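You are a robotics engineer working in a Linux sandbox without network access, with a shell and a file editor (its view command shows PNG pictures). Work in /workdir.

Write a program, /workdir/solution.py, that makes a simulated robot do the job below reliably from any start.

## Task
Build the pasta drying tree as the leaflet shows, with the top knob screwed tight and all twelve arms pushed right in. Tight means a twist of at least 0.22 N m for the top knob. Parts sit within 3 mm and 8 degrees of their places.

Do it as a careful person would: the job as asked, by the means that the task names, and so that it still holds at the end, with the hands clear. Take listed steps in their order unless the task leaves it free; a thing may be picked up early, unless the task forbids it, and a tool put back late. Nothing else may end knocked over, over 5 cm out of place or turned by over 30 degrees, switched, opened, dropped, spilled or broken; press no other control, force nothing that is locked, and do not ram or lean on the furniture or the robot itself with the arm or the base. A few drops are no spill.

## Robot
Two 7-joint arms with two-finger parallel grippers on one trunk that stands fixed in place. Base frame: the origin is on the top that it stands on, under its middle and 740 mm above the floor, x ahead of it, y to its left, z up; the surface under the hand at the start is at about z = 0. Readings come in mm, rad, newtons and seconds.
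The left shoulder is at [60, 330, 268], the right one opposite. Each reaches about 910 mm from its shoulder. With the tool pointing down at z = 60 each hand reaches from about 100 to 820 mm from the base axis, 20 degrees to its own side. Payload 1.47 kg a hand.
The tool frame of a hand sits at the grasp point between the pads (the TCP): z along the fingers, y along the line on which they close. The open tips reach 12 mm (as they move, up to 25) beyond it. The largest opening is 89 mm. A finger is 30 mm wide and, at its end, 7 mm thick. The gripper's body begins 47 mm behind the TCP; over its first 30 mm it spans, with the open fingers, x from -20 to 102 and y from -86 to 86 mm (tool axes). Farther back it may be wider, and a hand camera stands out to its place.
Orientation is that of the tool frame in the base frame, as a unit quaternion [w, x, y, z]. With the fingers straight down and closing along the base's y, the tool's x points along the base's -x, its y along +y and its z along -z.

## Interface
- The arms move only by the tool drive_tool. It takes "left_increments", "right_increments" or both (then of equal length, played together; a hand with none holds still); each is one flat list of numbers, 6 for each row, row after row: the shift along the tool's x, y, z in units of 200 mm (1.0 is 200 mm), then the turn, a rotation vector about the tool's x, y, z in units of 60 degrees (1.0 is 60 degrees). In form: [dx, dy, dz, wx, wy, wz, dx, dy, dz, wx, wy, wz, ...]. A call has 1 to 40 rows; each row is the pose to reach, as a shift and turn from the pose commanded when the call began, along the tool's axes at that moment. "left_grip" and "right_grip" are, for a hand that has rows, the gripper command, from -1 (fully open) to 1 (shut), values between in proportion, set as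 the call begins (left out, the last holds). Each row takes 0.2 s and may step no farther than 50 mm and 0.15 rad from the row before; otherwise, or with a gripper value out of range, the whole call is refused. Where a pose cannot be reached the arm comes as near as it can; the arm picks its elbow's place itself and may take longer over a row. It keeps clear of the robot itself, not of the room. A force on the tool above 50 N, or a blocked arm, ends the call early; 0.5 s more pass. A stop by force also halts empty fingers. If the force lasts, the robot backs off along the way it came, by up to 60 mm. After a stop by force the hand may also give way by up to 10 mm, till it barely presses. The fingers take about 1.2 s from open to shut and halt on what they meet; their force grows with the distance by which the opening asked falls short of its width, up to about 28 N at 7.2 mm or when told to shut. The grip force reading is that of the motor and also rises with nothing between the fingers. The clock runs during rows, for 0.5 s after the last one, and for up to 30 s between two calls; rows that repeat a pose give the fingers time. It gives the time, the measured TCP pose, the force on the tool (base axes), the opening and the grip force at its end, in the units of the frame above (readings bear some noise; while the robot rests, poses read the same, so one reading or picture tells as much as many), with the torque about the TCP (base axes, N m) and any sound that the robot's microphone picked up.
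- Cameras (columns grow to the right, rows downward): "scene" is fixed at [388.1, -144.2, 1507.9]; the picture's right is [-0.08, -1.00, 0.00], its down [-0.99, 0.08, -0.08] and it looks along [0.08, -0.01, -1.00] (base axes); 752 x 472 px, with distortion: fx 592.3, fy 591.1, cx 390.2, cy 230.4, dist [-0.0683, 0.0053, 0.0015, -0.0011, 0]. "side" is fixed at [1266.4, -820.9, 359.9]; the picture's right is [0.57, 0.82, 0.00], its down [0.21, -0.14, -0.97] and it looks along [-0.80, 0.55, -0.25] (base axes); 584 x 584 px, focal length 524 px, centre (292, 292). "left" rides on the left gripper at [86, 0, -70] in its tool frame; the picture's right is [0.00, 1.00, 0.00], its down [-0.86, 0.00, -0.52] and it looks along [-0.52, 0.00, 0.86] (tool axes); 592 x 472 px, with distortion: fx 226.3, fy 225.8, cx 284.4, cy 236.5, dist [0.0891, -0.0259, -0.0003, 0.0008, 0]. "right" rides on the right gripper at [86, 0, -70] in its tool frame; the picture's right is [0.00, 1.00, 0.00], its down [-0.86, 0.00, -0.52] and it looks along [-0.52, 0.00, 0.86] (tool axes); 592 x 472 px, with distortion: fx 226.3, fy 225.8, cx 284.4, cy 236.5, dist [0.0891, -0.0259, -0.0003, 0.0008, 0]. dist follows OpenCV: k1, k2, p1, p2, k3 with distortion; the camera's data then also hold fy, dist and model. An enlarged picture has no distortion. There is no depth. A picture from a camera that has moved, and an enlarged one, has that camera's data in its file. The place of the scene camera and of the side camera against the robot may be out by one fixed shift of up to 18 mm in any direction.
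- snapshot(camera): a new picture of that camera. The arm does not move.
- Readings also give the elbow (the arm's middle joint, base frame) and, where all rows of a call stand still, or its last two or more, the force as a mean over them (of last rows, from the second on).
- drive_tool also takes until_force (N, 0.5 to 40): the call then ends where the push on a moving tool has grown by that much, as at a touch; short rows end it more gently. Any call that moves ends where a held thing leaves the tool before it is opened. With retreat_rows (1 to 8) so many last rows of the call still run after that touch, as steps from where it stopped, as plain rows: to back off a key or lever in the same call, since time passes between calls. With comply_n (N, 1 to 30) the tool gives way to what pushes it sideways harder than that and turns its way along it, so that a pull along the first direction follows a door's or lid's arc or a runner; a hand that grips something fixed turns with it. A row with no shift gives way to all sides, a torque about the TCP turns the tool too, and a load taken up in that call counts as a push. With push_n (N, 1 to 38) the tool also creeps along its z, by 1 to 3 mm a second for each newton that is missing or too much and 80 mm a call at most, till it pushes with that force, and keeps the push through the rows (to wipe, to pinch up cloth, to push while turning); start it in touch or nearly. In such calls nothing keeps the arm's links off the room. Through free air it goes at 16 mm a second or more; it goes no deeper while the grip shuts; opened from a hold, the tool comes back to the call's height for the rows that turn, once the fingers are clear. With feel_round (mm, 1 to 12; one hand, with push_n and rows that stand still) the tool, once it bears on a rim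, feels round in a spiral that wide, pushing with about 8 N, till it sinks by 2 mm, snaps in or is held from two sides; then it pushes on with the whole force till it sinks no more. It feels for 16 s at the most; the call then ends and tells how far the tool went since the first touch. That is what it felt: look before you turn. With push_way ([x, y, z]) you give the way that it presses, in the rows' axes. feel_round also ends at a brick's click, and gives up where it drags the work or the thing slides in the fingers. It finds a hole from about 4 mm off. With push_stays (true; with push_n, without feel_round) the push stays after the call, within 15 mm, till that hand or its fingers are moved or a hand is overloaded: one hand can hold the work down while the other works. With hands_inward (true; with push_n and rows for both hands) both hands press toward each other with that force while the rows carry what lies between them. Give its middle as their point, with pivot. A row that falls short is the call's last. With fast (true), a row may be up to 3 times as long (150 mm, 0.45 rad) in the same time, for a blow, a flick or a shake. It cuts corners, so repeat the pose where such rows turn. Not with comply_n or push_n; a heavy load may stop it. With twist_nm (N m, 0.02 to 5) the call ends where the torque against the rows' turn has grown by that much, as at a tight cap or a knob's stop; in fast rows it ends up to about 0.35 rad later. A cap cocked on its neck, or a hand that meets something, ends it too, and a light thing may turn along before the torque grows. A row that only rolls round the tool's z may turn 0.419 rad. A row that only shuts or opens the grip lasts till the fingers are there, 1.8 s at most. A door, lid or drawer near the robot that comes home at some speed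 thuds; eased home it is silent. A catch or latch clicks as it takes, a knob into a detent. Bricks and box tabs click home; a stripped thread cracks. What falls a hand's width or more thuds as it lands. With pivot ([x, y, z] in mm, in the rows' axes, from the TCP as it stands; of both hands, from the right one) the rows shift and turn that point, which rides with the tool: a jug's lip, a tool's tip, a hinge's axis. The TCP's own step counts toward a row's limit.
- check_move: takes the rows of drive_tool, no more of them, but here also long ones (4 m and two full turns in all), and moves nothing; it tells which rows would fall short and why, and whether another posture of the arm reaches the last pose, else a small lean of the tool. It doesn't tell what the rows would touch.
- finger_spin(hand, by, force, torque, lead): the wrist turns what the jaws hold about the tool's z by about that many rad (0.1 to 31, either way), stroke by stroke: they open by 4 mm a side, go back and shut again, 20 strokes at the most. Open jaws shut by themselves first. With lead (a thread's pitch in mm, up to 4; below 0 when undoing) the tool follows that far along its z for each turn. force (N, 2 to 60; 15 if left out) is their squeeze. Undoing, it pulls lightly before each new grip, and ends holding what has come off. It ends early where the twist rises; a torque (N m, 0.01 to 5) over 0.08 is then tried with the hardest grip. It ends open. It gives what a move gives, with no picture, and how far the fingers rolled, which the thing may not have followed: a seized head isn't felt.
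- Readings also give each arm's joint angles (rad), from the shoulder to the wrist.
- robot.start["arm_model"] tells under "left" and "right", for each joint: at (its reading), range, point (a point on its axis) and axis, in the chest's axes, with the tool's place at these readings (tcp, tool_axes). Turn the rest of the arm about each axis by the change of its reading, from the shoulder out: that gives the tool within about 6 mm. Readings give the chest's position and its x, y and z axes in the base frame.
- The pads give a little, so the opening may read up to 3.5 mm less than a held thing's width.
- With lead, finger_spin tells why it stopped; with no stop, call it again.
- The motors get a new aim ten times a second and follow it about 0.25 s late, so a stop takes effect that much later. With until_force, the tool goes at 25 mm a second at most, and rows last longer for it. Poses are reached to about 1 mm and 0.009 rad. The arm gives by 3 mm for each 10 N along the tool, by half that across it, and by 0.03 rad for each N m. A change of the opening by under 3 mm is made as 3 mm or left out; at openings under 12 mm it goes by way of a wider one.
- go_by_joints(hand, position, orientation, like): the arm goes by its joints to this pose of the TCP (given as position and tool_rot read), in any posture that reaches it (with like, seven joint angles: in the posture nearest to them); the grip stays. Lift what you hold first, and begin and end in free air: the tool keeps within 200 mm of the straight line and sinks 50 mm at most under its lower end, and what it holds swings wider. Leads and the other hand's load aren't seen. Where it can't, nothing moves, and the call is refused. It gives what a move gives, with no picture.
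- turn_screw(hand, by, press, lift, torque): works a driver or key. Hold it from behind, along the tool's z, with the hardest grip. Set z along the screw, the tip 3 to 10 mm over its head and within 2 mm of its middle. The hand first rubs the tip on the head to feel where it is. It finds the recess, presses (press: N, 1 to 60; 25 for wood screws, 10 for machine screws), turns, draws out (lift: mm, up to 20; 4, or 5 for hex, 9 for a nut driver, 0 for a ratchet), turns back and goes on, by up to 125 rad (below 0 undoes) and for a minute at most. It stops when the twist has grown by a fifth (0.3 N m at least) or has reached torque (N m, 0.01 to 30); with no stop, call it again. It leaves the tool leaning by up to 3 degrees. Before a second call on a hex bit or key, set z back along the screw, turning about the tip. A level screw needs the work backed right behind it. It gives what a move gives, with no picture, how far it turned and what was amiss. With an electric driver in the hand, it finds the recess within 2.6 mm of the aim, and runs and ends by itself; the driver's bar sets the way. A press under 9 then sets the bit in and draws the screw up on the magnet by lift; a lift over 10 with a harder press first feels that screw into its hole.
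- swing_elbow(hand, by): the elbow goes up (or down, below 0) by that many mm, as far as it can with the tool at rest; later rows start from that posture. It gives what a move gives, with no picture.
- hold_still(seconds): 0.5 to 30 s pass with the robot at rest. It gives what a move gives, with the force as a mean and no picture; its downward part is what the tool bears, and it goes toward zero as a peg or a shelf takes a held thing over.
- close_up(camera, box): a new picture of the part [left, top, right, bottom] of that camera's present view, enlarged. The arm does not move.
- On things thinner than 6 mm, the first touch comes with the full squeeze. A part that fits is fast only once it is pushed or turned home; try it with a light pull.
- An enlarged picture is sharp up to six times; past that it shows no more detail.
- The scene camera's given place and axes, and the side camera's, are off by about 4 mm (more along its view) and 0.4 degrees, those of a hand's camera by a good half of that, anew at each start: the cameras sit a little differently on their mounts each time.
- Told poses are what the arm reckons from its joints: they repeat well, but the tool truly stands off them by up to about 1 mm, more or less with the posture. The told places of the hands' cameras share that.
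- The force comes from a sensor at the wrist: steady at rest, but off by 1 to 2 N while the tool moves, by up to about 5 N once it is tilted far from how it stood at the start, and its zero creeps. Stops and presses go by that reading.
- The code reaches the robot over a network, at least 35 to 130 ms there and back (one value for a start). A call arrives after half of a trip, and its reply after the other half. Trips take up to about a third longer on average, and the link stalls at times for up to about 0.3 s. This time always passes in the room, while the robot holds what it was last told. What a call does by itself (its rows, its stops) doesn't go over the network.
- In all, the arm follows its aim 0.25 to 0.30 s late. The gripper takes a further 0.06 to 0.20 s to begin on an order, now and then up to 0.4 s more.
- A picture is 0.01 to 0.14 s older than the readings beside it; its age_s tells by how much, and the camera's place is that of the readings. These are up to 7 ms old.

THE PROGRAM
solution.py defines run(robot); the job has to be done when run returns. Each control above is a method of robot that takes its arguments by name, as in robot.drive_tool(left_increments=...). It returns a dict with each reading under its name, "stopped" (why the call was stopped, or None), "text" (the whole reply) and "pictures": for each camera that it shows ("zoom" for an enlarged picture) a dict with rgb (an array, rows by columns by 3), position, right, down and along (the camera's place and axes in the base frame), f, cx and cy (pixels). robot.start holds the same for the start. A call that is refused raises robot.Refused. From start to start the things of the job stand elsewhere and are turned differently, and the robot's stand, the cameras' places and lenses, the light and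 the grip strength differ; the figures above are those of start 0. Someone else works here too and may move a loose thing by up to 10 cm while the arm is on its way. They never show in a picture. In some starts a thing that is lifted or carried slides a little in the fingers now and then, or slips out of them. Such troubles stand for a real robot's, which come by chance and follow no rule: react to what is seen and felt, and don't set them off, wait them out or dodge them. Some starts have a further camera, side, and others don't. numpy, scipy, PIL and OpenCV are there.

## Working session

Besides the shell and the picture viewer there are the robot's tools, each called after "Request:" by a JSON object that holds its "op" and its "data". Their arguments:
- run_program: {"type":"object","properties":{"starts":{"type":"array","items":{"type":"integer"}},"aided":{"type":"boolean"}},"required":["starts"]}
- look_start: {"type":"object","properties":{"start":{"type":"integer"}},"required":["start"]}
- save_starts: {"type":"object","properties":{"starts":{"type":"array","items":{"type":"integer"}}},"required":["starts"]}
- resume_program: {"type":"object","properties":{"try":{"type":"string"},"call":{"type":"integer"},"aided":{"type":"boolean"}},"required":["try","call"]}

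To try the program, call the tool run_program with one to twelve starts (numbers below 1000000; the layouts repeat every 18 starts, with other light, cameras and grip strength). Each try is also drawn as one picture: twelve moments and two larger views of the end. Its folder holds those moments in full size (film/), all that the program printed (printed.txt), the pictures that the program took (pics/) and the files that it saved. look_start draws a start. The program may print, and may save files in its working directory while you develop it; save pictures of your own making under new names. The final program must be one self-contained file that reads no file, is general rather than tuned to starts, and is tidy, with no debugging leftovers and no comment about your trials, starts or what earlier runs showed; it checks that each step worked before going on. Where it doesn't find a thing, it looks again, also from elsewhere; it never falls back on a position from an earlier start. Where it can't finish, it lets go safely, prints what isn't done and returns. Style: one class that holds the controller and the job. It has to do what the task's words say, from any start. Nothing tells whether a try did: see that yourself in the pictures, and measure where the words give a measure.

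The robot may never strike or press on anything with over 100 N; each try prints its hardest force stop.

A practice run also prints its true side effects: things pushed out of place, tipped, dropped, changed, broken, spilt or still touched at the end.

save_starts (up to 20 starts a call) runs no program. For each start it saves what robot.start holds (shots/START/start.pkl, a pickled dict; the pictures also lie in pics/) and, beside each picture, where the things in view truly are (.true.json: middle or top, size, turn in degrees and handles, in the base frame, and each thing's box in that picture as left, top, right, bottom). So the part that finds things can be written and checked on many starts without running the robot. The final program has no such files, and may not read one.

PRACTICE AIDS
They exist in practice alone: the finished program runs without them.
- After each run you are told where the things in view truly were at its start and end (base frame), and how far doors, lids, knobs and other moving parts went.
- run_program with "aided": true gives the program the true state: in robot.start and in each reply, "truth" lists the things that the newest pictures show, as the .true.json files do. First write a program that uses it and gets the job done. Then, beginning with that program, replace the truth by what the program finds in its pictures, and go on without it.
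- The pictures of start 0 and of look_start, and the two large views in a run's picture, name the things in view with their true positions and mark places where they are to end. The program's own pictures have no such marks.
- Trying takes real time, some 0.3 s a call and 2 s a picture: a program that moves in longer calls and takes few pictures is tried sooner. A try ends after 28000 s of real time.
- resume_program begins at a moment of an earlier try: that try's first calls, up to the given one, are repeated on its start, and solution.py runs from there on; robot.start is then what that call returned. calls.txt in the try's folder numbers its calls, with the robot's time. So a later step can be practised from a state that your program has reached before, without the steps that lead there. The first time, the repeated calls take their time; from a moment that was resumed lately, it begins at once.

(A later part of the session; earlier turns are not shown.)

```bash
cd /workdir; cat src/f_job.py
```

```text
    # ----- taking and putting down

    def grips(self, name, T, awkward):
        """Poses of the tool in a loose part's frame; awkward ones serve only to bring the part to a better place."""
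        if name not in RODS:
            return [downward(UP * (GRIPS[name][2] - 12 + 7 * np.sin(lean)), side * 30 * DEG, lean) @ shift(z=-12)
                    for lean in np.array((0, 25, 45) if awkward else (0,)) * DEG for side in range(12)
                    if name != 'foot' or side % 6 in (0, 1, 5)]
        along, above = dict(post=(120, 8), wand=(95, 16), arm=(75, None))[name]
        if awkward:
            above = fingertip(GRIPS[name][0]) - min(middle(name, T)[2] + 1, bulk(name)[2] + 3)
            return [flip @ rod_grip(along, above, lean * DEG) for lean in (0, 25, 45)
                    for flip in (np.eye(4), shift(z=2 * along) @ turn(y=np.pi))]
        if name == 'arm':
            return [flip @ shift(z=-11 * (self.setbacks % 2)) @ ARM_GRIP for flip in (np.eye(4), END_FOR_END)]
        return [rod_grip(along, max(above, 27 - middle(name, T)[2]), lean * DEG) for lean in (40, 30, 50)]

    def best_grip(self, hand, part, awkward, things=None):
        """The cost of the best way in which a hand can take a part, and that grip."""
        name, T, _ = part
        width, rated = GRIPS[name][1], []
        others = np.array([capsule(*other[:2]) for other in self.loose if other is not part] + [np.r_[[-1e4] * 6, 0]])
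        tips = [(x, side * (width / 2 + 5), fingertip(width) - 5) for x in (-9, 0, 9) for side in (1, -1)]
        for i, grip in enumerate(self.grips(name, T, awkward)):
            at = put(T @ grip, tips)
            cost = (max(0, 13 - capsule_gaps(at, others).min()) / 3) ** 2
            if awkward:
                cost += 4 * (1 + (T @ grip)[2, 2]) * (1 + 3 * (name in RODS))
            elif name in ('post', 'wand'):
                cost += 3 * (i > 0)
            if name not in RODS:
                cost += 2 * (self.bare[cells_under(at)] <= 0).mean()
            rated.append((cost + self.effort(hand, [short_of(name, T @ grip, 70), T @ grip], things=things, width=width), grip))
        return min(rated, key=lambda option: option[0])

    def hover(self, hand, part, grip):
        """Brings the open hand over a part and measures that part."""
        name, T, _ = part
        above = short_of(name, T @ grip, 70)
        view = [np.r_[middle(name, T), put(above, CAMERA[:3, 3]), 70]]
        if self.opening(hand) > GRIPS[name][1] + 20:
            self.grip([hand], GRIPS[name][1])
        self.reach(hand, [above, T @ grip], view, width=GRIPS[name][1])
        self.move({hand: above}, width=GRIPS[name][1], rest=2)
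        return self.measure(hand, part)

    def take(self, hand, part, awkward):
        """Takes the part under the hand, with the grip that is nearest to the hand's pose."""
        name, T, _ = part
        goal = min((T @ grip for grip in self.grips(name, T, awkward)),
                   key=lambda G: np.linalg.norm(offset(inv(self.tool(hand)) @ G)[3:]))
        if name not in RODS:
            goal = pose(put(goal, 12 * UP), self.tool(hand)[:3, :3]) @ shift(z=-12)
        self.move({hand: short_of(name, goal, 42)})
        if not self.lower(hand, goal, 5):
            self.rise([hand], 1.5)
        short = np.linalg.norm((self.tool(hand) - goal)[:3, 3])
        if short < 6:
            self.grip([hand], 0, 2)
        self.log('take', hand, name, offset(inv(goal) @ self.tool(hand))[:3], self.opening(hand))  #D
        self.forget(part)
        if short >= 6 or abs(self.opening(hand) - GRIPS[name][0]) > 3.5:
            self.grip([hand], GRIPS[name][1])
            self.move({hand: short_of(name, goal, 80)})
            self.suspect(middle(name, T), 130)
            self.phantoms.append((name, middle(name, T)))
            raise RuntimeError(f'the {hand} hand did not get hold of the {name}')
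        if name == 'arm' and T[:3, 2] @ goal[:3, 0] > 0:
            T = T @ END_FOR_END
        hold, self.source[hand], self.passing[hand] = inv(self.tool(hand)) @ T, T, awkward and name != 'foot'
        centre = (0, 0, np.clip((inv(T) @ goal)[2, 3], 0, length(name)))
        self.held[hand] = name, shift(y=-put(hold, centre)[1]) @ hold
        if name not in RODS:
            self.bare[np.linalg.norm(MAP - T[:3, 3], axis=2) < bulk(name)[2] + 20] = 2
        if name != 'foot':
            self.rise([hand], 12, 6)
            self.move({hand: short_of(name, self.tool(hand), 70)}, rest=0)
            self.still_holds(hand)

    def let_go(self, hand, back=0., up=75.):
        """Opens the fingers and takes them clear: back along themselves, then up."""
        self.grip([hand], GRIPS[self.held[hand][0]][1], 1)
        self.held[hand] = None
        if back:
            self.move({hand: self.tool(hand) @ shift(z=-back)}, 15, 0)
        self.rise([hand], up, 15)

    def put_away(self, hand, user, avoid=None):
        """Lays the held part where the hand named user can take it well: an arm into a rack, if one has room."""
        def way(T):
            return [shift(z=80) @ T @ inv(hold), T @ inv(hold)]

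        name, hold = self.held[hand]
        options = [(15, self.source[hand])] + [(0, T) for T in self.handy_places({hand, user}, name, avoid)]
        for slot in self.slots * (name == 'arm'):
            cost = self.best_grip(user, (name, slot, 0), False)[0] + self.crowding(middle(name, slot)) - 16
            options += [(cost, slot), (cost, slot @ END_FOR_END)]
        place = min(options, key=lambda option: option[0] + self.effort(hand, way(option[1])))[1]
        self.log('put_away', hand, user, name, middle(name, place))  #D
        self.reach(hand, way(place))
        self.check_hold(hand)
        goal = place @ inv(self.held[hand][1])
        self.move({hand: shift(z=30) @ goal})
        self.lower(hand, shift(z=-1.5) @ goal, 3)
        self.let_go(hand)
        self.note(name, place, 2.)
        self.slots = [T for T in self.slots if np.linalg.norm(middle('arm', T) - middle(name, place)) > 15]

    def crowding(self, places):
        """How much the tree, once it has its arms, is in the way of a hand at some places."""
        return 0. if self.tree is None else np.maximum(0, 300 - np.linalg.norm((places - self.tree[:3, 3])[..., :2], axis=-1)) / 10

    def free_room(self, ignore=()):
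        """For each cell of the map, the radius of the bare table around it, if some parts were gone."""
        bare, taken = self.bare > 0, np.zeros(MAP_SHAPE[:2], bool)
        for part in self.loose:
            gaps = capsule_gaps(MAP, capsule(*part[:2])[None] * (1, 1, 0, 1, 1, 0, 1))
            if any(part is gone for gone in ignore):
                bare |= gaps < 28
            else:
                taken |= gaps < 4
        if self.tree is not None:
            taken |= np.linalg.norm(MAP - self.tree[:3, 3] * (1, 1, 0), axis=2) < 110
        bare = ndimage.median_filter(bare & ~taken, 3) & ndimage.binary_erosion(self.table, iterations=2)
        return ndimage.distance_transform_edt(bare) * MAP_CELL

    def handy_places(self, hands, name, avoid):
        """Some poses on the bare table for a part, well within the reach of some hands."""
        free = self.free_room() > (38 if name in RODS else 52)
        if avoid is not None:
            free &= np.linalg.norm(MAP - avoid, axis=2) > (200 if name in RODS else 140)
        spots, places = MAP[free], []
        cost = np.max([np.abs(np.linalg.norm((spots - SHOULDER[hand])[:, :2], axis=1) - 420) for hand in hands], 0)
        cost += np.maximum(0, 200 - spots[:, 0]) + self.crowding(spots) * (20 if name in RODS else 5)
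        for at in spots[np.argsort(cost + 80 * self.random.random(len(cost)))]:
            for angle in np.arange(6) * 60 * DEG + self.random.random():
                T = (level(at + bulk(name)[2] * UP, heading(angle)) @ shift(z=-length(name) / 2) if name in RODS
                     else shift(*at) @ turn(z=angle))
                places += [T] * bool(free[cells_under(put(T, np.linspace(0, length(name), 9)[:, None] * UP))].all())
            if len(places) >= 24:
                break
        return places

    def holder(self, name):
        return next((hand for hand in HANDS if self.held[hand] and self.held[hand][0] == name), None)

    def best_take(self, part, awkward, later=None):
        """Cost, hand and grip of the best way to take a part; later tells each hand's cost of what follows."""
        options = [(cost + (later[hand] if later else 0), hand, grip) for hand in HANDS if not self.held[hand]
                   for cost, grip in [self.best_grip(hand, part, awkward)]]
        self.log('  takes', part[0], awkward, later, [(h, round(c, 1)) for c, h, _ in options])  #D
        return min(options, key=lambda option: option[0], default=(np.inf, None, None))

    def pick_up(self, part, awkward, later=None):
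        """Takes a part with the hand that suits it best, and returns that hand."""
        cost, hand, grip = self.best_take(part, awkward, later)
        if cost == np.inf:
            self.forget(part)
            self.suspect(middle(*part[:2]), 130)
            raise RuntimeError(f'the {part[0]} is out of reach')
        self.take(hand, self.hover(hand, part, grip), awkward)
        return hand

    # ----- the foot and the trunk

    def movable(self):
        """The parts that may be laid elsewhere to make room for the foot: those that lie flat on the table."""
        return [part for part in self.loose if part[0] not in RODS or part[0] == 'arm' and middle(*part[:2])[2] < 9]

    def choose_site(self, foot):
        """A place for the tree at which the hands can face each other, away from the shoulders and the rods."""
        def apart(point):
            return np.linalg.norm((places - point)[:, :2], axis=1)

        def beyond(value, scale):
            return (np.maximum(0, value) / scale) ** 2

        here, room = foot[1][:3, 3] * (1, 1, 0), self.free_room(self.movable())
        places, room = np.vstack([here, MAP[room > 82]]), np.r_[99, room[room > 82]]
        obstacles = sum(in_the_way(part, places) for part in self.movable() if part is not foot)
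        toil = ((apart(here) > 0) * (2.5 + apart(here) / 400 + obstacles + beyond(97 - room, 6))
                + sum(beyond(330 - apart(SHOULDER[hand]), 25) for hand in HANDS)
                + sum(np.maximum(0, 240 - apart(middle(name, T))) / {'arm': 120, 'wand': 80}.get(name, np.inf)
                      for name, T, _ in self.loose))
        x, y = places[:, 0], np.abs(places[:, 1])
        guess = toil + beyond(330 - x, 70) + beyond(x - 480, 60) + beyond(y - 230, 70)
        rated = []
        for i in np.argsort(guess):
            if len(rated) < 12 and all(np.linalg.norm(places[i] - place) > 35 for _, place in rated):
                rated.append((1.5 * self.facing_costs(places[i]).min() + toil[i], places[i]))
                self.log('site', places[i], rated[-1][0], toil[i], room[i])  #D
                if min(cost for cost, _ in rated) < guess[i] + 1:
                    break
        cost, site = min(rated, key=lambda option: option[0])
        if cost > 18 and self.setbacks < 2:
            self.suspect((300, 0, 0), 300)
            self.glance(self.unseen * self.table * (self.bare <= 0))
            raise RuntimeError('no good place for the tree is known')
        return site

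    def place_foot(self):
        """Leaves the foot where it is or, if the tree could not be built there, brings it to a better place."""
        if not self.holder('foot'):
            foot = self.find('foot')
            self.site = self.choose_site(foot)
            if np.linalg.norm(self.site[:2] - foot[1][:2, 3]) < 1:
                self.forget(foot)
                self.tree = foot[1]
                return
            for part in self.movable():
                if part is not foot and in_the_way(part, self.site[None]):
                    hand = self.pick_up(part, True)
                    self.put_away(hand, hand, self.site)
            later = {hand: min(self.effort(hand, [downward(self.site + z * UP, side) for z in (110, 45)]) for side in range(6))
                     for hand in HANDS}
            self.pick_up(self.find('foot'), True, later)
        hand = self.holder('foot')
        self.carry_foot(hand)
        T = self.tool(hand) @ self.held[hand][1]
        self.let_go(hand)
        foot = self.measure(hand, ('foot', shift(*T[:2, 3]) @ turn(z=bearing(T[:3, 0])), 1))
        if np.linalg.norm(foot[1][:3, 3] - self.site) > 15:
            raise RuntimeError('the foot did not get to its place')
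        self.forget(foot)
        self.tree = foot[1]

    def carry_foot(self, hand):
        """Carries the heavy foot to the site, upright and low over the table, and sets it down."""
        def carried(spin):
            return [shift(*place + height * UP) @ turn(z=angle) @ shift(*-here) @ self.tool(hand)
                    for place, angle in zip(way, np.linspace(0, spin, len(way)))]

        def leeway(spin):
            Q, least = self.joints(hand)[None], 1.
            for T in carried(spin)[2::3]:
                Q, there = follow(hand, Q, T)
                least = min(least, joint_room(Q).min() if there[0] else -1, Q[0, 3] - .4)
            return min(least, .5) - abs(spin) / 20

        here = (self.tool(hand) @ self.held[hand][1])[:3, 3] * (1, 1, 0)
        posts = np.array([(0, 0, 0, 0, 0, 0, 55)] + [np.r_[np.tile(SHOULDER[h] * (1, 1, 0), 2), 64] for h in HANDS])
        ways = [np.vstack([np.linspace(here, via, 12, False), np.linspace(via, self.site, 24)])
                for via in [(2 * here + self.site) / 3] + [here + 150 * heading(k * 15 * DEG) for k in range(24)]]
        way = max(ways, key=lambda way: min(capsule_gaps(way[3:], posts).min(), 110)
                  - np.linalg.norm(np.diff(way, axis=0), axis=1).sum() / 100)
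        height = 8 if (self.free_room()[cells_under(way)] > 80).all() else 40
        rows = carried(max(np.arange(-120, 121, 30) * DEG, key=leeway))
        self.make_way(OTHER[hand], np.array([np.r_[place, place + 400 * UP, 130] for place in way[::5]]))
        self.rise([hand], height, 5)
        for first in range(0, 36, 9):
            self.still_holds(hand)
            if not self.drive({hand: rows[first:first + 9]}):
                break
        self.still_holds(hand)
        self.lower(hand, shift(z=-height - 3) @ self.tool(hand), 14)

    def gather(self):
        """Lays the parts nearer that the tree, once it stands, would keep the hands from."""
        def shut_out(part):
            things = envelope(self.tree, 2 * (part[0] == 'arm' and not self.crowding(middle(*part[:2]))))
            return not any(self.best_grip(hand, part, awkward, things)[0] < 16 for hand in HANDS for awkward in (False, True))

        for part in list(self.loose):
            if self.setbacks < 3 and part[2] > .6 and shut_out(part) and self.best_take(part, True)[0] < np.inf:
                hand = self.pick_up(part, True)
                self.put_away(hand, hand)
        self.gathered = True

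    def seatings(self, name, hold):
        """For each turn in which a part fits: that turn, and the tool's poses on the way there."""
        entry = 44 if name in RODS else 294
        heights = np.array([entry + (60 if name in RODS else 65), entry + 30, SEATS[name][2, 3] + 6 * (name == 'cherry')])
        count = 6 if name in ('post', 'cherry', 'walnut') else 12
        for spin in np.arange(count) * 2 * np.pi / count:
            poses = [self.tree @ shift(SEATS[name][0, 3], 0, z) @ turn(z=spin) @ inv(hold) for z in heights]
            after = [shift(z=-55)] * (name in RODS) + [turn(z=roll) for roll in (1.2, 0, -1.2)] * (name == 'knob')
            yield spin, poses + [poses[-1] @ T for T in after]

    def best_seating(self, hand, name, hold):
        """Cost, turn and tool poses of the best way to fit a part; the wand's fingers have to pass the post."""
        options = [(self.effort(hand, poses, load=(name, hold), things=self.standing()[int(name not in RODS):])
                    + 6 * max(0, .3 + poses[-1][:3, 2] @ self.tree[:3, 0]) * (name == 'wand'), spin, poses)
                   for spin, poses in self.seatings(name, hold)]
        return min(options, key=lambda option: option[0])

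    def over_tree(self):
        """The space that a hand needs over the tree, as capsules."""
        return [np.r_[put(self.tree, [300 * UP, 500 * UP]).ravel(), 125]]

    def mount_part(self, name):
        """Puts one of the trunk's parts in its place. The knob stays in the fingers."""
        later = {hand: self.best_seating(hand, name, inv(self.grips(name, shift(z=22), False)[0]))[0] for hand in HANDS}
        user = min(HANDS, key=later.get)
        if not self.holder(name):
            part = self.find(name)
            if self.best_take(part, False, later)[0] > self.best_take(part, True)[0] + later[user] + 6:
                self.put_away(self.pick_up(part, True), user)
            self.pick_up(self.find(name), False, later)
        hand = self.holder(name)
        hold = self.held[hand][1]
        _, spin, poses = self.best_seating(hand, name, hold)
        entry = shift(SEATS[name][0, 3], 0, 44 if name in RODS else 294)
        view = [np.r_[put(self.tree @ entry, (0, 0, 0)), put(poses[0], CAMERA[:3, 3]), 50]] + self.over_tree()
        self.passing[hand] = self.setbacks % 2 == 1
        self.reach(hand, poses, view, things=self.standing()[int(name not in RODS):])
        if name == 'knob':
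            self.screw(hand, self.free_roll(hand, -1))
            spin = bearing((inv(self.tree) @ self.tool(hand) @ hold)[:3, 0])
        aim, beyond = self.aim_part(hand, entry, spin)
        if not any(self.slide_in(hand, shift(*aside * beyond) @ aim) for aside in (0, 2.3, -2.3, 4.6, -4.6)):
            self.rise([hand], 60, 15)
            raise RuntimeError(f'the {name} does not go in')
        self.passing[hand] = False
        if name in RODS:
            self.drop_rod(hand)
        elif name != 'knob':
            self.let_go(hand, up=365 - self.tool(hand)[2, 3])
        self.fitted.append(name)

    def aim_part(self, hand, entry, spin):
        """Holds a part over its place. Returns its pose as it enters, and the way in which the camera is least sure."""
        name, hold = self.held[hand]
        frame = self.tree @ entry
        self.go({hand: frame @ shift(z=14 if name in RODS else 65) @ turn(z=spin) @ inv(hold)}, 15)
        if name == 'post':
            shapes, shown, sigma = [(SHAPES['foot'], inv(entry))], (26, -26, 4), [6, 6, .5, 1e-4, 1e-4, .08]
        elif name == 'wand':
            shapes, shown, sigma = [(CUP, shift(z=-26))], (20, -26, 4), [4, 4, .5, 1e-4, 1e-4, 1e-4]
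        else:
            shapes, shown, sigma = [(self.stack(185), inv(entry))], (30, -75, 4), [4, 4, .5, .01, .01, .05]
        picture = self.check_hold(hand, put(frame, np.vstack([rim(shown[0], False, 8)[0] + z * UP for z in shown[1:]])))
        frame = self.locate(hand, picture, shapes, frame, sigma)[0]
        if name != 'wand':
            self.tree = frame @ inv(entry)
            self.tree[2, 3] = 0
        return frame @ turn(z=spin), unit((frame - picture['eye'])[:3, 3] * (1, 1, 0))

    def slide_in(self, hand, frame):
        """Lowers the held part from the pose at which it enters; tells whether it went in. If not, it is lifted again."""
        name, hold = self.held[hand]
        self.move({hand: frame @ shift(z=10) @ inv(hold)}, 15, 0)
        self.move({hand: frame @ shift(z=4) @ inv(hold)}, 4)
        self.tare([hand])
        seat = SEATS[name][2, 3] - (44 if name in RODS else 294) + {'cherry': 6, 'knob': 7.5}.get(name, 0)
        frames, holds = {hand: frame}, {hand: hold}
        for _ in range(4):
            careful = (0, 100) if name in RODS + ('knob',) else (-seat - 16, 100)
            self.lower(hand, frames[hand] @ shift(z=seat - 2 * (name != 'cherry')) @ inv(hold), 5, careful)
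            self.still_holds(hand)
            height = (inv(frame) @ self.tool(hand) @ hold)[2, 3]
            self.log('seat', name, height, height - seat, self.force(hand))  #D
            if name == 'knob':
                return self.start_thread(hand)
            if height < (-7 if name == 'post' else seat + 2.5):
                return True
            if not self.wriggle(frames, holds, height - 2.5):
                break
        self.rise([hand], 6 - self.press(frames, holds, 0)[0][0], 5)
        return False

    def wriggle(self, frames, holds, floor):
        """Turns a part that is stuck to and fro under a light push; tells whether it sank to floor."""
        hand, = frames
        twists = [side * (base + step) for base in range(0, 6 + 12 * min(self.setbacks, 2), 6)
                  for side in (1, -1) for step in (3, 6)]
        for change in np.diff([0] + twists) * DEG:
            if self.press(frames, holds, 6, floor)[0][0] < floor:
                return True
            turned = frames[hand] @ turn(z=change)
            self.move({hand: turned @ inv(frames[hand]) @ self.tool(hand)})
            frames[hand] = turned
        return self.press(frames, holds, 6, floor)[0][0] < floor

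    def drop_rod(self, hand):
        """Lets the post or the wand, which a firm grip may jam, slide home by its weight, and makes sure that it did."""
        name, gripping = self.held[hand][0], self.tool(hand)
        seat = self.tree @ SEATS[name]
        self.grip([hand], GRIPS[name][0] + 6, 2)
        self.let_go(hand, 55, 40)
        picture = self.picture(hand, put(seat, [(x, y, z) for x in (-20, 20) for y in (-20, 20) for z in (15, .9 * length(name))]))
        x, share = fit(lambda x: [(SHAPES[name], seat @ nudge(x), picture)], [2, 2, 8, .02, .02, .05])
        self.log('stands', name, x[:3], np.degrees(x[3:]), share)  #D
        self.draw(picture, [(SHAPES[name], seat @ nudge(x))])  #D
        if share[0] < .4:
            self.suspect(self.tree[:3, 3], 250)
            raise RuntimeError(f'the {name} does not stand')
        if name == 'post' and x[2] > 4:
            self.move({hand: gripping @ shift(z=-40)})
            self.move({hand: gripping}, 10)
            self.grip([hand], 0, 1)
            self.held[hand] = name, inv(self.tool(hand)) @ seat @ nudge(x)
            self.rise([hand], 60, 8)
            raise RuntimeError('the post is stuck')

    def free_roll(self, hand, side):
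        """How far the tool can roll to one side, with the arm, which swings along, clear of everything."""
        things, other = self.standing(), self.as_capsules(OTHER[hand], self.joints(OTHER[hand]))
        Q, angle = self.joints(hand)[None], 0.
        least = min(10, self.clearance(hand, Q, things, other, 0, True)[0] - 5)
        while side * (Q[0] * MIRROR[hand])[6] < 2.2 and abs(angle) < 6:
            Q, there = follow(hand, Q, self.tool(hand) @ turn(z=angle + side * .15))
            if not there[0] or joint_room(Q).min() < .1 or self.clearance(hand, Q, things, other, 0, True)[0] < least:
                break
            angle += side * .15
        return angle

    def screw(self, hand, angle, lead=0., rest=0, **options):
        """Turns the tool clockwise about the tree's axis and lowers it along a thread; tells whether it got there."""
        angles = np.linspace(0, -angle, int(abs(angle) / .14) + 2)[1:]
        rows = [self.tree @ shift(z=lead * a / (2 * np.pi)) @ turn(z=a) @ inv(self.tree) @ self.tool(hand) for a in angles]
        return self.drive({hand: rows + rows[-1:] * rest}, **options)

    def bear_down(self, hand, force):
        """Pushes what the hand holds straight down with a force."""
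        self.press({hand: shift(*self.tool(hand)[:3, 3])}, {hand: pose(R=self.tool(hand)[:3, :3].T)}, force)

    def start_thread(self, hand):
        """Gives the knob a first turn, and tells by a light pull whether its thread has caught."""
        self.bear_down(hand, 4)
        self.screw(hand, self.free_roll(hand, 1), PITCH, twist_nm=.15)
        self.bear_down(hand, 0)
        self.move({hand: shift(z=3) @ self.tool(hand)}, 3, 3)
        caught = (self.force(hand) - self.zero[hand])[2] < -.9
        self.log('thread', self.force(hand) - self.zero[hand], self.tool(hand)[:3, 3], self.joints(hand))  #D
        self.rise([hand], -3 if caught else 6, 3)
        if not caught:
            self.screw(hand, self.free_roll(hand, -1), twist_nm=.15)
        return caught

    def screw_knob(self):
        """Turns the knob down in strokes till it is tight. Bearing down on it keeps the foot from turning along."""
        def twist():
            return self.now[hand + '_torque'][2] - free

        hand = self.holder('knob')
        if not hand:
            self.fitted.remove('knob')
            raise RuntimeError('the knob is gone')
        for _ in range(40):
            self.grip([hand], 48)
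            T, back = self.tool(hand), self.free_roll(hand, -1)
            centred = downward(np.r_[self.tree[:2, 3], T[2, 3]], bearing(T[:3, 0]))
            self.move({hand: centred}, rest=0)
            self.drive({hand: [self.tool(hand) @ turn(z=a) for a in np.linspace(0, back, int(abs(back) / .4) + 2)[1:]]})
            self.tare([hand])
            free = self.now[hand + '_torque'][2]
            self.grip([hand], 0, 1)
            self.still_holds(hand)
            ran = self.screw(hand, self.free_roll(hand, 1), PITCH, twist_nm=.12)
            self.log('stroke', self.tool(hand)[:3, 3], self.joints(hand), self.force(hand), round(twist(), 3), self.opening(hand), ran)  #D
            if not ran:
                self.bear_down(hand, 8)
                twists = []
                while len(twists) < 20 and max(twists, default=0) < .3:
                    self.screw(hand, .03, rest=2)
                    twists.append(twist())
                self.log('twists', np.array(twists), self.force(hand), self.tool(hand)[:3, 3])  #D
                if max(twists) > .26:
                    self.tight = True
                    self.let_go(hand, up=60)
                    return
        raise RuntimeError('the knob does not get tight')
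```

```bash
cd /workdir; cat src/h_main.py src/z_dev.py; cat tmp/t33.py; cat dev/dv.py
```

```text
    # ----- the whole job

    def prepare(self):
        """Raises the hands, measures their cameras, maps the room and looks for the parts."""
        if self.room is None:
            goals = {}
            for hand in HANDS:
                out = (self.tool(hand)[:3, 3] - SHOULDER[hand]) * (1, 1, 0)
                goals[hand] = pose(SHOULDER[hand] * (1, 1, 0) + unit(out) * min(np.linalg.norm(out), 560)
                                   + (430 + 30 * self.setbacks) * UP, self.tool(hand)[:3, :3])
            self.move(goals, 35, width=90)
            for hand in HANDS:
                self.calibrate(hand)
            for hand in HANDS:
                self.chart(hand, min((self.tool(hand) @ shift(y=y) for y in (90, -90)),
                                     key=lambda T: np.linalg.norm(T[:3, 3] - SHOULDER[hand])))
        self.search({name: 12 if name == 'arm' else 1 for name in LOOKS}, 10, .6)
        self.log('loose', sorted((name, middle(name, T).round().tolist(), round(c, 2)) for name, T, c in self.loose))  #D
        self.ready = True

    def steps_left(self):
        """What remains to be done, in the leaflet's order: words and action for each step."""
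        steps = [('look for the parts', self.prepare)] * (not self.ready)
        steps += [('stand the foot', self.place_foot)] * (self.tree is None)
        steps += [('bring far parts nearer', self.gather)] * (not self.gathered)
        steps += [(f'fit the {name}', partial(self.mount_part, name)) for name in SEATS if name not in self.fitted]
        steps += [('screw the knob tight', self.screw_knob)] * (not self.tight)
        loose = sum(not self.arms.get(hole) for hole in range(12))
        return steps + [(f'push in {loose} arms', self.fit_pair)] * bool(loose)

    def build(self):
        """Works through the steps. One that fails is tried again, several times."""
        while self.steps_left() and self.setbacks < 7:
            words, step = self.steps_left()[0]
            self.checkpoint(words)  #D
            try:
                for hand in (hand for hand in HANDS if self.held[hand] and self.passing[hand]):
                    self.put_away(hand, hand)
                step()
                self.setbacks, self.dead_ends = 0, []
            except (RuntimeError, self.robot.Refused) as trouble:
                print(f'Could not {words}: {trouble}')
                self.setbacks += 1
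        self.finish()
        if self.steps_left():
            print('Not done:', '; '.join(words for words, _ in self.steps_left()))
        else:
            print('The tree is built.')

    def finish(self):
        """Puts down what the hands still hold and takes them clear."""
        for hand in HANDS:
            for _ in range(3):
                try:
                    if self.held[hand] and self.held[hand][0] in self.fitted + ['foot']:
                        self.let_go(hand)
                    elif self.held[hand]:
                        self.put_away(hand, hand)
                    if self.tree is not None:
                        self.make_way(hand, np.array([np.r_[self.tree[:3, 3], put(self.tree, 200 * UP), 170]]))
                    break
                except (RuntimeError, self.robot.Refused) as trouble:
                    print(f'Could not clear the {hand} hand: {trouble}')


def run(robot):
    TreeBuilder(robot).build()


import pickle, time, os, sys, builtins, zipfile, resource


def keep(name, data):
    with zipfile.ZipFile('dump.zip', 'a') as z:
        z.writestr(name, data if isinstance(data, bytes) else pickle.dumps(data))


LOG = open('log.txt', 'w')


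def print(*a, **k):
    builtins.print(*a, **dict(k, file=LOG, flush=True))
    if 'file' not in k:
        builtins.print(*a)


np.set_printoptions(legacy='1.25')
np.set_printoptions(precision=2, suppress=True, linewidth=250)


class Dev(TreeBuilder):
    n = 0

    def call(self, name, **a):
        r = TreeBuilder.call(self, name, **a)
        self.n += 1
        self.truth = r.get('truth')
        extra = [l for l in r['text'].split('\n') if l and not l.startswith(('left_', 'right_', 'chest', 't:', 'left joints', 'right joints', 'head pan', 'stops so far'))]
        if name not in ('snapshot', 'close_up') and (r['stopped'] or extra):
            self.log('  !', name, ' | '.join(e.split('; the commanded')[0] for e in extra)[:200])
        return r

    def log(self, *a):
        print(self.n, round(self.now['t']), *[round(float(v), 2) if isinstance(v, (float, np.floating)) else v for v in a], flush=True, file=LOG)

    def picture(self, hand, points=None):
        p = TreeBuilder.picture(self, hand, points)
        p['n'] = self.n
        if points is not None:
            keep(f'pic{self.n:04d}.pkl', dict({k: v for k, v in p.items() if k != 'log'}, truth=self.truth, hand=hand, tool=self.tool(hand), held=self.held[hand],
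                             tree=self.tree, fitted=list(self.fitted), arms=dict(self.arms), by=sys._getframe(1).f_code.co_name))
        return p

    def draw(self, picture, entries):
        im = picture['rgb'][..., ::-1].copy()
        for shape, T in entries:
            pts = outline(shape, put(inv(T), picture['eye'][:3, 3]))[0]
            for u in pixels(picture, put(T, pts)):
                cv2.circle(im, (int(round(u[0] * 8)), int(round(u[1] * 8))), 6, (0, 255, 0), -1, cv2.LINE_AA, 3)
        self.drawn = getattr(self, 'drawn', 0) + 1
        keep(f'ent{self.n:04d}_{self.drawn % 10}.pkl', entries)
        keep(f'fit{self.n:04d}_{self.drawn % 10}.jpg', cv2.imencode('.jpg', im)[1].tobytes())

    def checkpoint(self, words):
        self.log('==', words, f'cpu {time.process_time():.0f} real {time.time() - self.t0:.0f} mem {resource.getrusage(0).ru_maxrss // 1024}')
        D = {k: v for k, v in self.__dict__.items() if k not in ('robot', 'now', 't0')}
        D['room'] = None
        D['cloud'] = np.int16(np.clip(D['cloud'], -3000, 3000).round())
        D['lens'] = {h: dict(p) for h, p in D['lens'].items()}
        D['now'] = {k: v for k, v in self.now.items() if k != 'pictures'}
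        if self.n != getattr(self, 'kept', None):
            self.kept = self.n
            keep(f'ck{self.n:04d}.pkl', D)
        if STOP and STOP in words:
            raise StopIteration


def run(robot):
    b = Dev(robot)
    b.t0 = time.time()
    if RESUME:
        D = pickle.load(open(RESUME, 'rb'))
        D.pop('now')
        b.__dict__.update(D)
        b.cloud = np.float64(b.cloud)
        if len(b.cloud):
            b.update_map()
    try:
        script(b) if 'script' in globals() else b.build()
    except StopIteration:
        pass
    b.log('end', f'cpu {time.process_time():.0f} real {time.time() - b.t0:.0f}')
import sys,re,glob; sys.path.insert(0,'/workdir/dev')
from dv import *
out=[]
for run in sorted(glob.glob('/workdir/runs/028_*')):
    L=open(run+'/log.txt').read().split('\n'); hole=None
    for i,l in enumerate(L):
        m=re.match(r'(\d+) \d+ face (\d+)',l)
        if not m: continue
        hole=int(m[2]); pics={}; series=[]; cur=None
        for k in L[i+1:]:
            if re.search('inspect|==|Could|put_away',k): break
            a=re.match(r'(\d+) \d+ +locate (\w+)',k)
            if a and not series: pics[a[2]]=int(a[1])
            a=re.match(r'(\d+) \d+ +(-?\d+) \[(.*?)\] \[(.*?)\] \[(.*?)\]',k)
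            if a:
                if int(a[2])!=cur: series.append([int(a[2])]); cur=int(a[2])
                series[-1][1:]=[np.array(a[3].split(),float),np.array(a[5].split(),float)]
        if len(series)>=2 and len(pics)==2: out.append(dict(run=run,hole=hole,pics=pics,series=series))
pickle.dump(out,open('/workdir/tmp/tries.pkl','wb'))
for o in out:
    S=o['series']; print(o['run'][-2:],o['pics']['left'],o['hole'],' | '.join(f"{a[1][2::3].sum():.0f} "+''.join('I' if f<-1.2 else '.' for f in b[2][2::3]) for a,b in zip(S[::2],S[1::2]) if a[0]==18))
"""offline helpers"""
import sys,pickle,glob,json,time
import numpy as np, cv2
np.set_printoptions(precision=2,suppress=True,linewidth=220)
def load(*files):
    g={}
    for f in files: exec(compile(open('/workdir/src/'+f).read(),f,'exec'),g)
    return g
def truth(s):
    T={}
    for f in glob.glob(f'/workdir/shots/{s%18}/pics/*.true.json'):
        for t in json.load(open(f))['things']: T[(t['name'],tuple(t['centre']))]=t
    return list(T.values())
def pictures(g,s,kind=None):
    """survey pictures of run 013 with calibrated mounts"""
    from types import SimpleNamespace as NS
    G=NS(**g); D=pickle.load(open(f'/workdir/runs/013_start{s}/survey.pkl','rb')); out=[]; M={}
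    fb=np.array([(x,sd*51,z,9) for x in(-6,6) for sd in(1,-1) for z in range(-22,14,6)]+[(0,sd*y,z,r) for sd in(1,-1) for y,z,r in((58,-32,20),(70,-48,22))],float)
    for d in D:
        p=d['p']; p['log']=np.log(cv2.GaussianBlur(p['rgb'].astype(np.float32),(0,0),.7)+25); h=d['h']
        if h not in M:
            q=dict(p,eye=G.CAMERA,blockers=np.zeros((0,4))); x,_=G.fit(lambda x:[(G.FINGERS,G.shift(*x),q)],[2,2,2]); M[h]=G.shift(*-x)@G.CAMERA
        u,_,v=np.linalg.svd(np.c_[p['right'],p['down'],p['along']]); p['told']=G.pose(p['position'],u@v)
        p['eye']=d['T']@M[h]; B=[np.c_[G.put(d['T'],fb[:,:3]),fb[:,3]]]
        for k in G.HANDS:
            t=G.ARM_BALLS*[1,1,G.MIRROR[k][0],1,1]
            t=t[t[:,0]<7] if k==h else np.vstack([t,[(7,0,50,-15,30),(7,0,-50,-15,30)]])
            P,R=G.link_frames(k,d['q'][k]); l=t[:,0].astype(int); B.append(np.c_[P[0,l]+np.einsum('kij,kj->ki',R[0,l],t[:,1:4]),t[:,4]])
        B+=[np.linspace(m[[0,1,2,6]],m[3:],n) for m,n in zip(G.MAST,(2,4,14,5))]
        p['blockers']=np.vstack(B); p['kind']=d['kind']; p['h']=h
        if kind in(None,d['kind']): out.append(p)
    return out
def true_parts(g,s):
    from types import SimpleNamespace as NS
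    G=NS(**g); out=[]
    for t in truth(s):
        n=t['name']; c=np.array(t['centre']); a=t['yaw']*G.DEG
        if 'arm' in n: u=G.heading(a); out.append(('arm',G.level(c-75*u,u)))
        elif 'post' in n or 'wand' in n: u=G.heading(a+np.pi/2); out.append((n.split()[1],G.level(c-t['size'][2]/2*u,u)))
        else: out.append(('foot' if 'foot' in n else 'spacer' if 'spacer' in n else n.split()[0],G.shift(c[0],c[1],0)@G.turn(z=a-(30*G.DEG if 'foot' in n else 0))))
    return out
STARTS=[18,19,20,21,22,23,24,25,26,27,28,35]
ALL='a_head.py b_geom.py b_parts.py c_vision.py c_find.py c_room.py'.split()
def builder(ck):
    """an offline builder from a checkpoint"""
    from types import SimpleNamespace as NS
    g={}; src=''.join(open(f'/workdir/src/{n}.py').read() for n in 'a_head b_geom b_parts c_vision c_find c_room d_robot e_see f_job g_arms h_main'.split())
    exec(compile(src,'all','exec'),g)
    D=pickle.load(open(ck,'rb')); b=g['TreeBuilder'](NS(start=D['now'])); b.__dict__.update(D)
    b.cloud=np.float64(b.cloud)
    for k in ('known','bare','unseen'):
        a=getattr(b,k); a=a*2 if k=='bare' and a.dtype==bool else a; setattr(b,k,np.pad(a,[(0,n-m) for n,m in zip(g['MAP_SHAPE'],a.shape)]))
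    if len(b.cloud): b.update_map()
    b.log=lambda *a: print(*a); b.draw=lambda *a: None
    return b,NS(**g)
def dumps(pattern):
    for f in sorted(glob.glob('/workdir/runs/'+pattern)):
        p=pickle.load(open(f,'rb')); p['file']=f; p['log']=np.log(cv2.GaussianBlur(p['rgb'].astype(np.float32),(0,0),.7)+25)
        import os
        e=sorted(glob.glob(f.replace('/pic','/ent')[:-4]+'*'),key=os.path.getmtime); p['ents']=[pickle.load(open(x,'rb')) for x in e]; p['ent']=p['ents'][-1] if e else None
        yield p
```

```bash
cd /workdir; cat src/b_geom.py | head -120; python3 tmp/t33.py; ls runs/028_start72 | head -20; cat tmp/pr.py tmp/lg.sh
```

```text
def unit(v):
    v = np.asarray(v, float)
    return v / (np.linalg.norm(v, axis=-1, keepdims=True) + 1e-12)


def pose(p=(0, 0, 0), R=None):
    T = np.eye(4)
    T[:3, 3] = p
    if R is not None:
        T[:3, :3] = R
    return T


def shift(x=0., y=0., z=0.):
    return pose((x, y, z))


def turn(x=0., y=0., z=0.):
    return pose(R=Rotation.from_rotvec((x, y, z)).as_matrix())


def nudge(v):
    """The pose of a shift v[:3] and a rotation vector v[3:]."""
    return shift(*v[:3]) @ turn(*v[3:6])


def offset(T):
    """The shift and the rotation vector of a pose."""
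    return np.r_[T[:3, 3], Rotation.from_matrix(T[:3, :3]).as_rotvec()]


def inv(T):
    return pose(-T[:3, :3].T @ T[:3, 3], T[:3, :3].T)


def put(T, points):
    return np.asarray(points, float) @ T[:3, :3].T + T[:3, 3]


def heading(angle):
    return np.array([np.cos(angle), np.sin(angle), 0.])


def bearing(v):
    return np.arctan2(v[1], v[0])


def wrap(angle, period=2 * np.pi):
    return (angle + period / 2) % period - period / 2


def level(origin, axis):
    """The frame of a rod that starts at origin and runs along axis, with y upward."""
    z = unit(axis)
    x = unit(np.cross(UP, z))
    return pose(origin, np.c_[x, np.cross(z, x), z])


def downward(p, camera_side, lean=0.):
    """A tool pose at p with the fingers down, then leaning toward the side that the camera is on."""
    return pose(p) @ turn(z=camera_side) @ turn(x=np.pi) @ turn(y=lean)


def capsule_gaps(points, capsules):
    """The distance from each point to the nearest of the capsules."""
    a, d = capsules[:, :3], capsules[:, 3:6] - capsules[:, :3]
    length2 = (d * d).sum(1) + 1e-9
    along = points @ d.T - (a * d).sum(1)
    t = np.clip(along / length2, 0, 1)
    square = (points * points).sum(-1)[..., None] - 2 * points @ a.T + (a * a).sum(1) + t * (t * length2 - 2 * along)
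    return (np.sqrt(np.maximum(square, 0)) - capsules[:, 6]).min(-1)


def rotations(angles, axis):
    i, j = (axis + 1) % 3, (axis + 2) % 3
    R = np.zeros((len(angles), 3, 3))
    R[:, axis, axis] = 1
    R[:, i, i] = R[:, j, j] = np.cos(angles)
    R[:, j, i] = np.sin(angles)
    R[:, i, j] = -R[:, j, i]
    return R


def link_frames(hand, Q):
    """Origins and axes of the seven links and the tool, for each row of joint angles."""
    Q = np.atleast_2d(Q) * MIRROR[hand]
    P, R = np.zeros((len(Q), 8, 3)), np.zeros((len(Q), 8, 3, 3))
    p, axes = SHOULDER[hand], np.eye(3)
    for j in range(8):
        p = p + axes @ LINKS[j]
        axes = axes @ (rotations(Q[:, j], 2 - j % 2) if j < 7 else np.diag([-1., -1, 1]))
        P[:, j], R[:, j] = p, axes
    return P, R


def tool_pose(hand, q):
    P, R = link_frames(hand, q)
    return pose(P[0, 7], R[0, 7])


def jacobians(hand, P, R):
    axes = np.stack([R[:, j, :, 2 - j % 2] for j in range(7)], 1) * MIRROR[hand][:, None]
    return np.concatenate([np.cross(axes, P[:, 7:] - P[:, :7]), axes], 2).transpose(0, 2, 1)


def solve_joints(hand, T, samples=90):
    """All postures that put the tool at T, for evenly spaced angles of the last joint."""
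    q7 = np.linspace(LOWEST[6], HIGHEST[6], samples)
    R6 = T[:3, :3] @ rotations(np.pi - q7, 2)
    wrist = T[:3, 3] - LINKS[7, 2] * T[:3, 2] - R6 @ LINKS[6] - SHOULDER[hand]
    reach = np.linalg.norm(wrist, axis=1)
    upper, fore = np.linalg.norm(LINKS[3:5], axis=1)
    bend = (reach ** 2 - upper ** 2 - fore ** 2) / (2 * upper * fore)
    ok = np.abs(bend) < 1
    q7, R6, u = q7[ok], R6[ok], unit(wrist[ok])
    q4 = np.arccos(bend[ok]) + np.arctan2(np.abs(LINKS[3:5, 0]), LINKS[3:5, 2]).sum()
    R4 = rotations(q4, 1)
    u0 = unit(LINKS[3] + R4 @ LINKS[4])
72 302 11 46 II
72 493 1 35 II
72 613 9 37 II
72 729 10 58 II
72 848 8 58 .. | 58 .. | 58 .. | 58 .. | 58 ..
72 1004 8 50 I. | 50 I. | 50 I. | 50 I. | 49 I.
72 1134 8 42 I. | 42 I. | 42 I. | 42 I. | 42 I.
72 1314 8 41 I. | 41 I. | 41 I. | 40 I. | 40 I.
72 1500 8 41 I. | 41 I. | 40 I. | 41 I. | 40 I.
72 1671 8 41 I. | 41 I. | 41 I. | 41 I. | 40 I.
72 1848 8 41 I. | 41 I. | 41 I. | 41 I. | 41 I.
75 334 11 45 II
75 457 1 44 .I | 44 .I | 38 II
75 660 3 37 II
75 801 4 53 I. | 53 I. | 53 I. | 53 I. | 52 I.
75 944 4 42 I. | 42 I. | 28 I. | 42 I. | 41 I.
75 1123 4 42 I. | 42 I. | 26 I. | 42 I. | 42 I.
75 1318 4 42 I. | 42 I. | 27 I. | 42 I. | 42 I.
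75 1487 4 41 I. | 41 I. | 27 .. | 41 I. | 41 I.
75 1677 4 41 I. | 41 I. | 27 I. | 42 .. | 41 ..
75 1838 4 28 .. | 42 .. | 27 .. | 27 .. | 27 ..
76 359 9 50 I. | 50 II
76 514 11 58 .. | 43 .I | 36 II
76 704 1 37 II
76 829 2 50 I. | 44 II
76 1008 0 38 II
76 1174 10 47 II
78 309 3 38 II
78 432 1 38 II
78 546 11 36 II
78 648 0 46 II
78 788 10 44 II
80 394 1 47 II
80 538 11 36 II
80 662 9 46 II
80 826 10 44 .I | 43 .I | 32 II
80 1057 8 45 II
82 292 1 46 II
82 461 3 37 II
82 647 5 42 .I | 33 II
82 789 4 42 .I | 42 .I | 42 .I | 41 .I | 26 .I
82 974 4 42 .I | 42 .I | 27 .I | 42 .I | 42 .I
82 1147 4 43 .I | 43 .I | 28 .I | 43 .I | 42 .I
82 1317 4 42 .I | 42 .I | 28 .I | 42 .I | 42 .I
82 1485 4 43 .I | 43 .I | 42 .I | 42 .I | 27 .I
82 1661 4 41 .I | 41 .I | 40 .I | 41 .I | 40 .I
82 1847 4 42 .I | 43 .I | 27 .I | 43 .I | 42 .I
83 513 3 37 II
83 629 5 37 II
83 767 7 47 .I | 44 .I | 34 II
83 992 6 37 II
83 1116 8 47 II
83 1271 10 47 II
85 315 9 37 II
85 446 7 46 II
85 565 5 54 .I | 53 .I | 53 .I | 53 .I | 52 .I
85 705 5 43 .I | 44 .I | 28 II
85 898 6 37 II
85 1053 4 38 II
86 321 1 46 II
86 448 11 37 II
86 590 9 46 II
86 729 10 46 II
86 873 8 46 II
87 285 1 43 .I | 43 .I | 27 II
87 478 11 36 II
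87 645 9 37 II
87 790 8 59 .. | 59 .. | 49 I. | 48 I. | 48 I.
87 944 8 42 I. | 42 I. | 41 I. | 41 I. | 40 I.
87 1110 8 41 I. | 41 I. | 41 I. | 41 I. | 28 II
87 1402 6 47 II
87 1621 4 52 I. | 48 I. | 45 I. | 43 I. | 43 I.
87 1811 4 45 I. | 45 I. | 45 I. | 45 I. | 45 I.
87 1993 4 44 I. | 44 I. | 44 I. | 43 I. | 44 I.
87 2173 4 27 I. | 41 I. | 40 I. | 41 I. | 40 I.
calls.txt
ck0000.pkl
ck0063.pkl
ck0090.pkl
ck0115.pkl
ck0135.pkl
ck0173.pkl
ck0193.pkl
ck0221.pkl
ck0273.pkl
ck0411.pkl
ck0456.pkl
ck0563.pkl
ck0684.pkl
ck0688.pkl
ck0797.pkl
ck0965.pkl
ck1120.pkl
ck1300.pkl
ck1485.pkl
"""pr.py run from to: one line for each press series: force; per row (sum of z, mean push)"""
import sys,re,numpy as np
run=sys.argv[1]; a,b=int(sys.argv[2]),int(sys.argv[3]); cur=None; rows=[]
def flush():
    global rows
    if rows and cur>0:
        z=np.array([r[1][2::3] for r in rows]); f=np.array([r[3][2::3] for r in rows]); k=f.mean(1)>1
        print(rows[0][0],'F',cur,' '.join(f'{zz.sum():.1f}:{ff.mean():.0f}' for zz,ff in zip(z[k],f[k])),'| end',z[-1],'side',np.delete(rows[-1][3],np.s_[2::3]))
    elif rows: print(rows[0][0],'   F',cur,'end',rows[-1][1][2::3],rows[-1][3][2::3])
    rows=[]
for l in open(f'/workdir/runs/{run}/log.txt'):
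    m=re.match(r'(\d+) \d+ +(-?\d+) \[(.*?)\] \[(.*?)\] \[(.*?)\]',l); n=l.split()[0] if l.strip() else ''
    if n.isdigit(): last=int(n)
    if not a<=last<=b: continue
    if m:
        if int(m[2])!=cur: flush(); cur=int(m[2])
        rows.append((m[1],*[np.array(m[i].split(),float) for i in (3,4,5)]))
    else:
        flush()
        if re.search('==|Could|pressed|inspect|hold|locate|pair',l): print(re.sub(' +',' ',l.rstrip())[:150])
flush()
#!/bin/bash
# lg.sh run from to [width]: log without press rows
bash /workdir/tmp/lp.sh $1 $2 $3 ${4:-200} | grep -v -E "^[0-9]+ [0-9]+ +-?[0-9]+ +[-0-9]"
```

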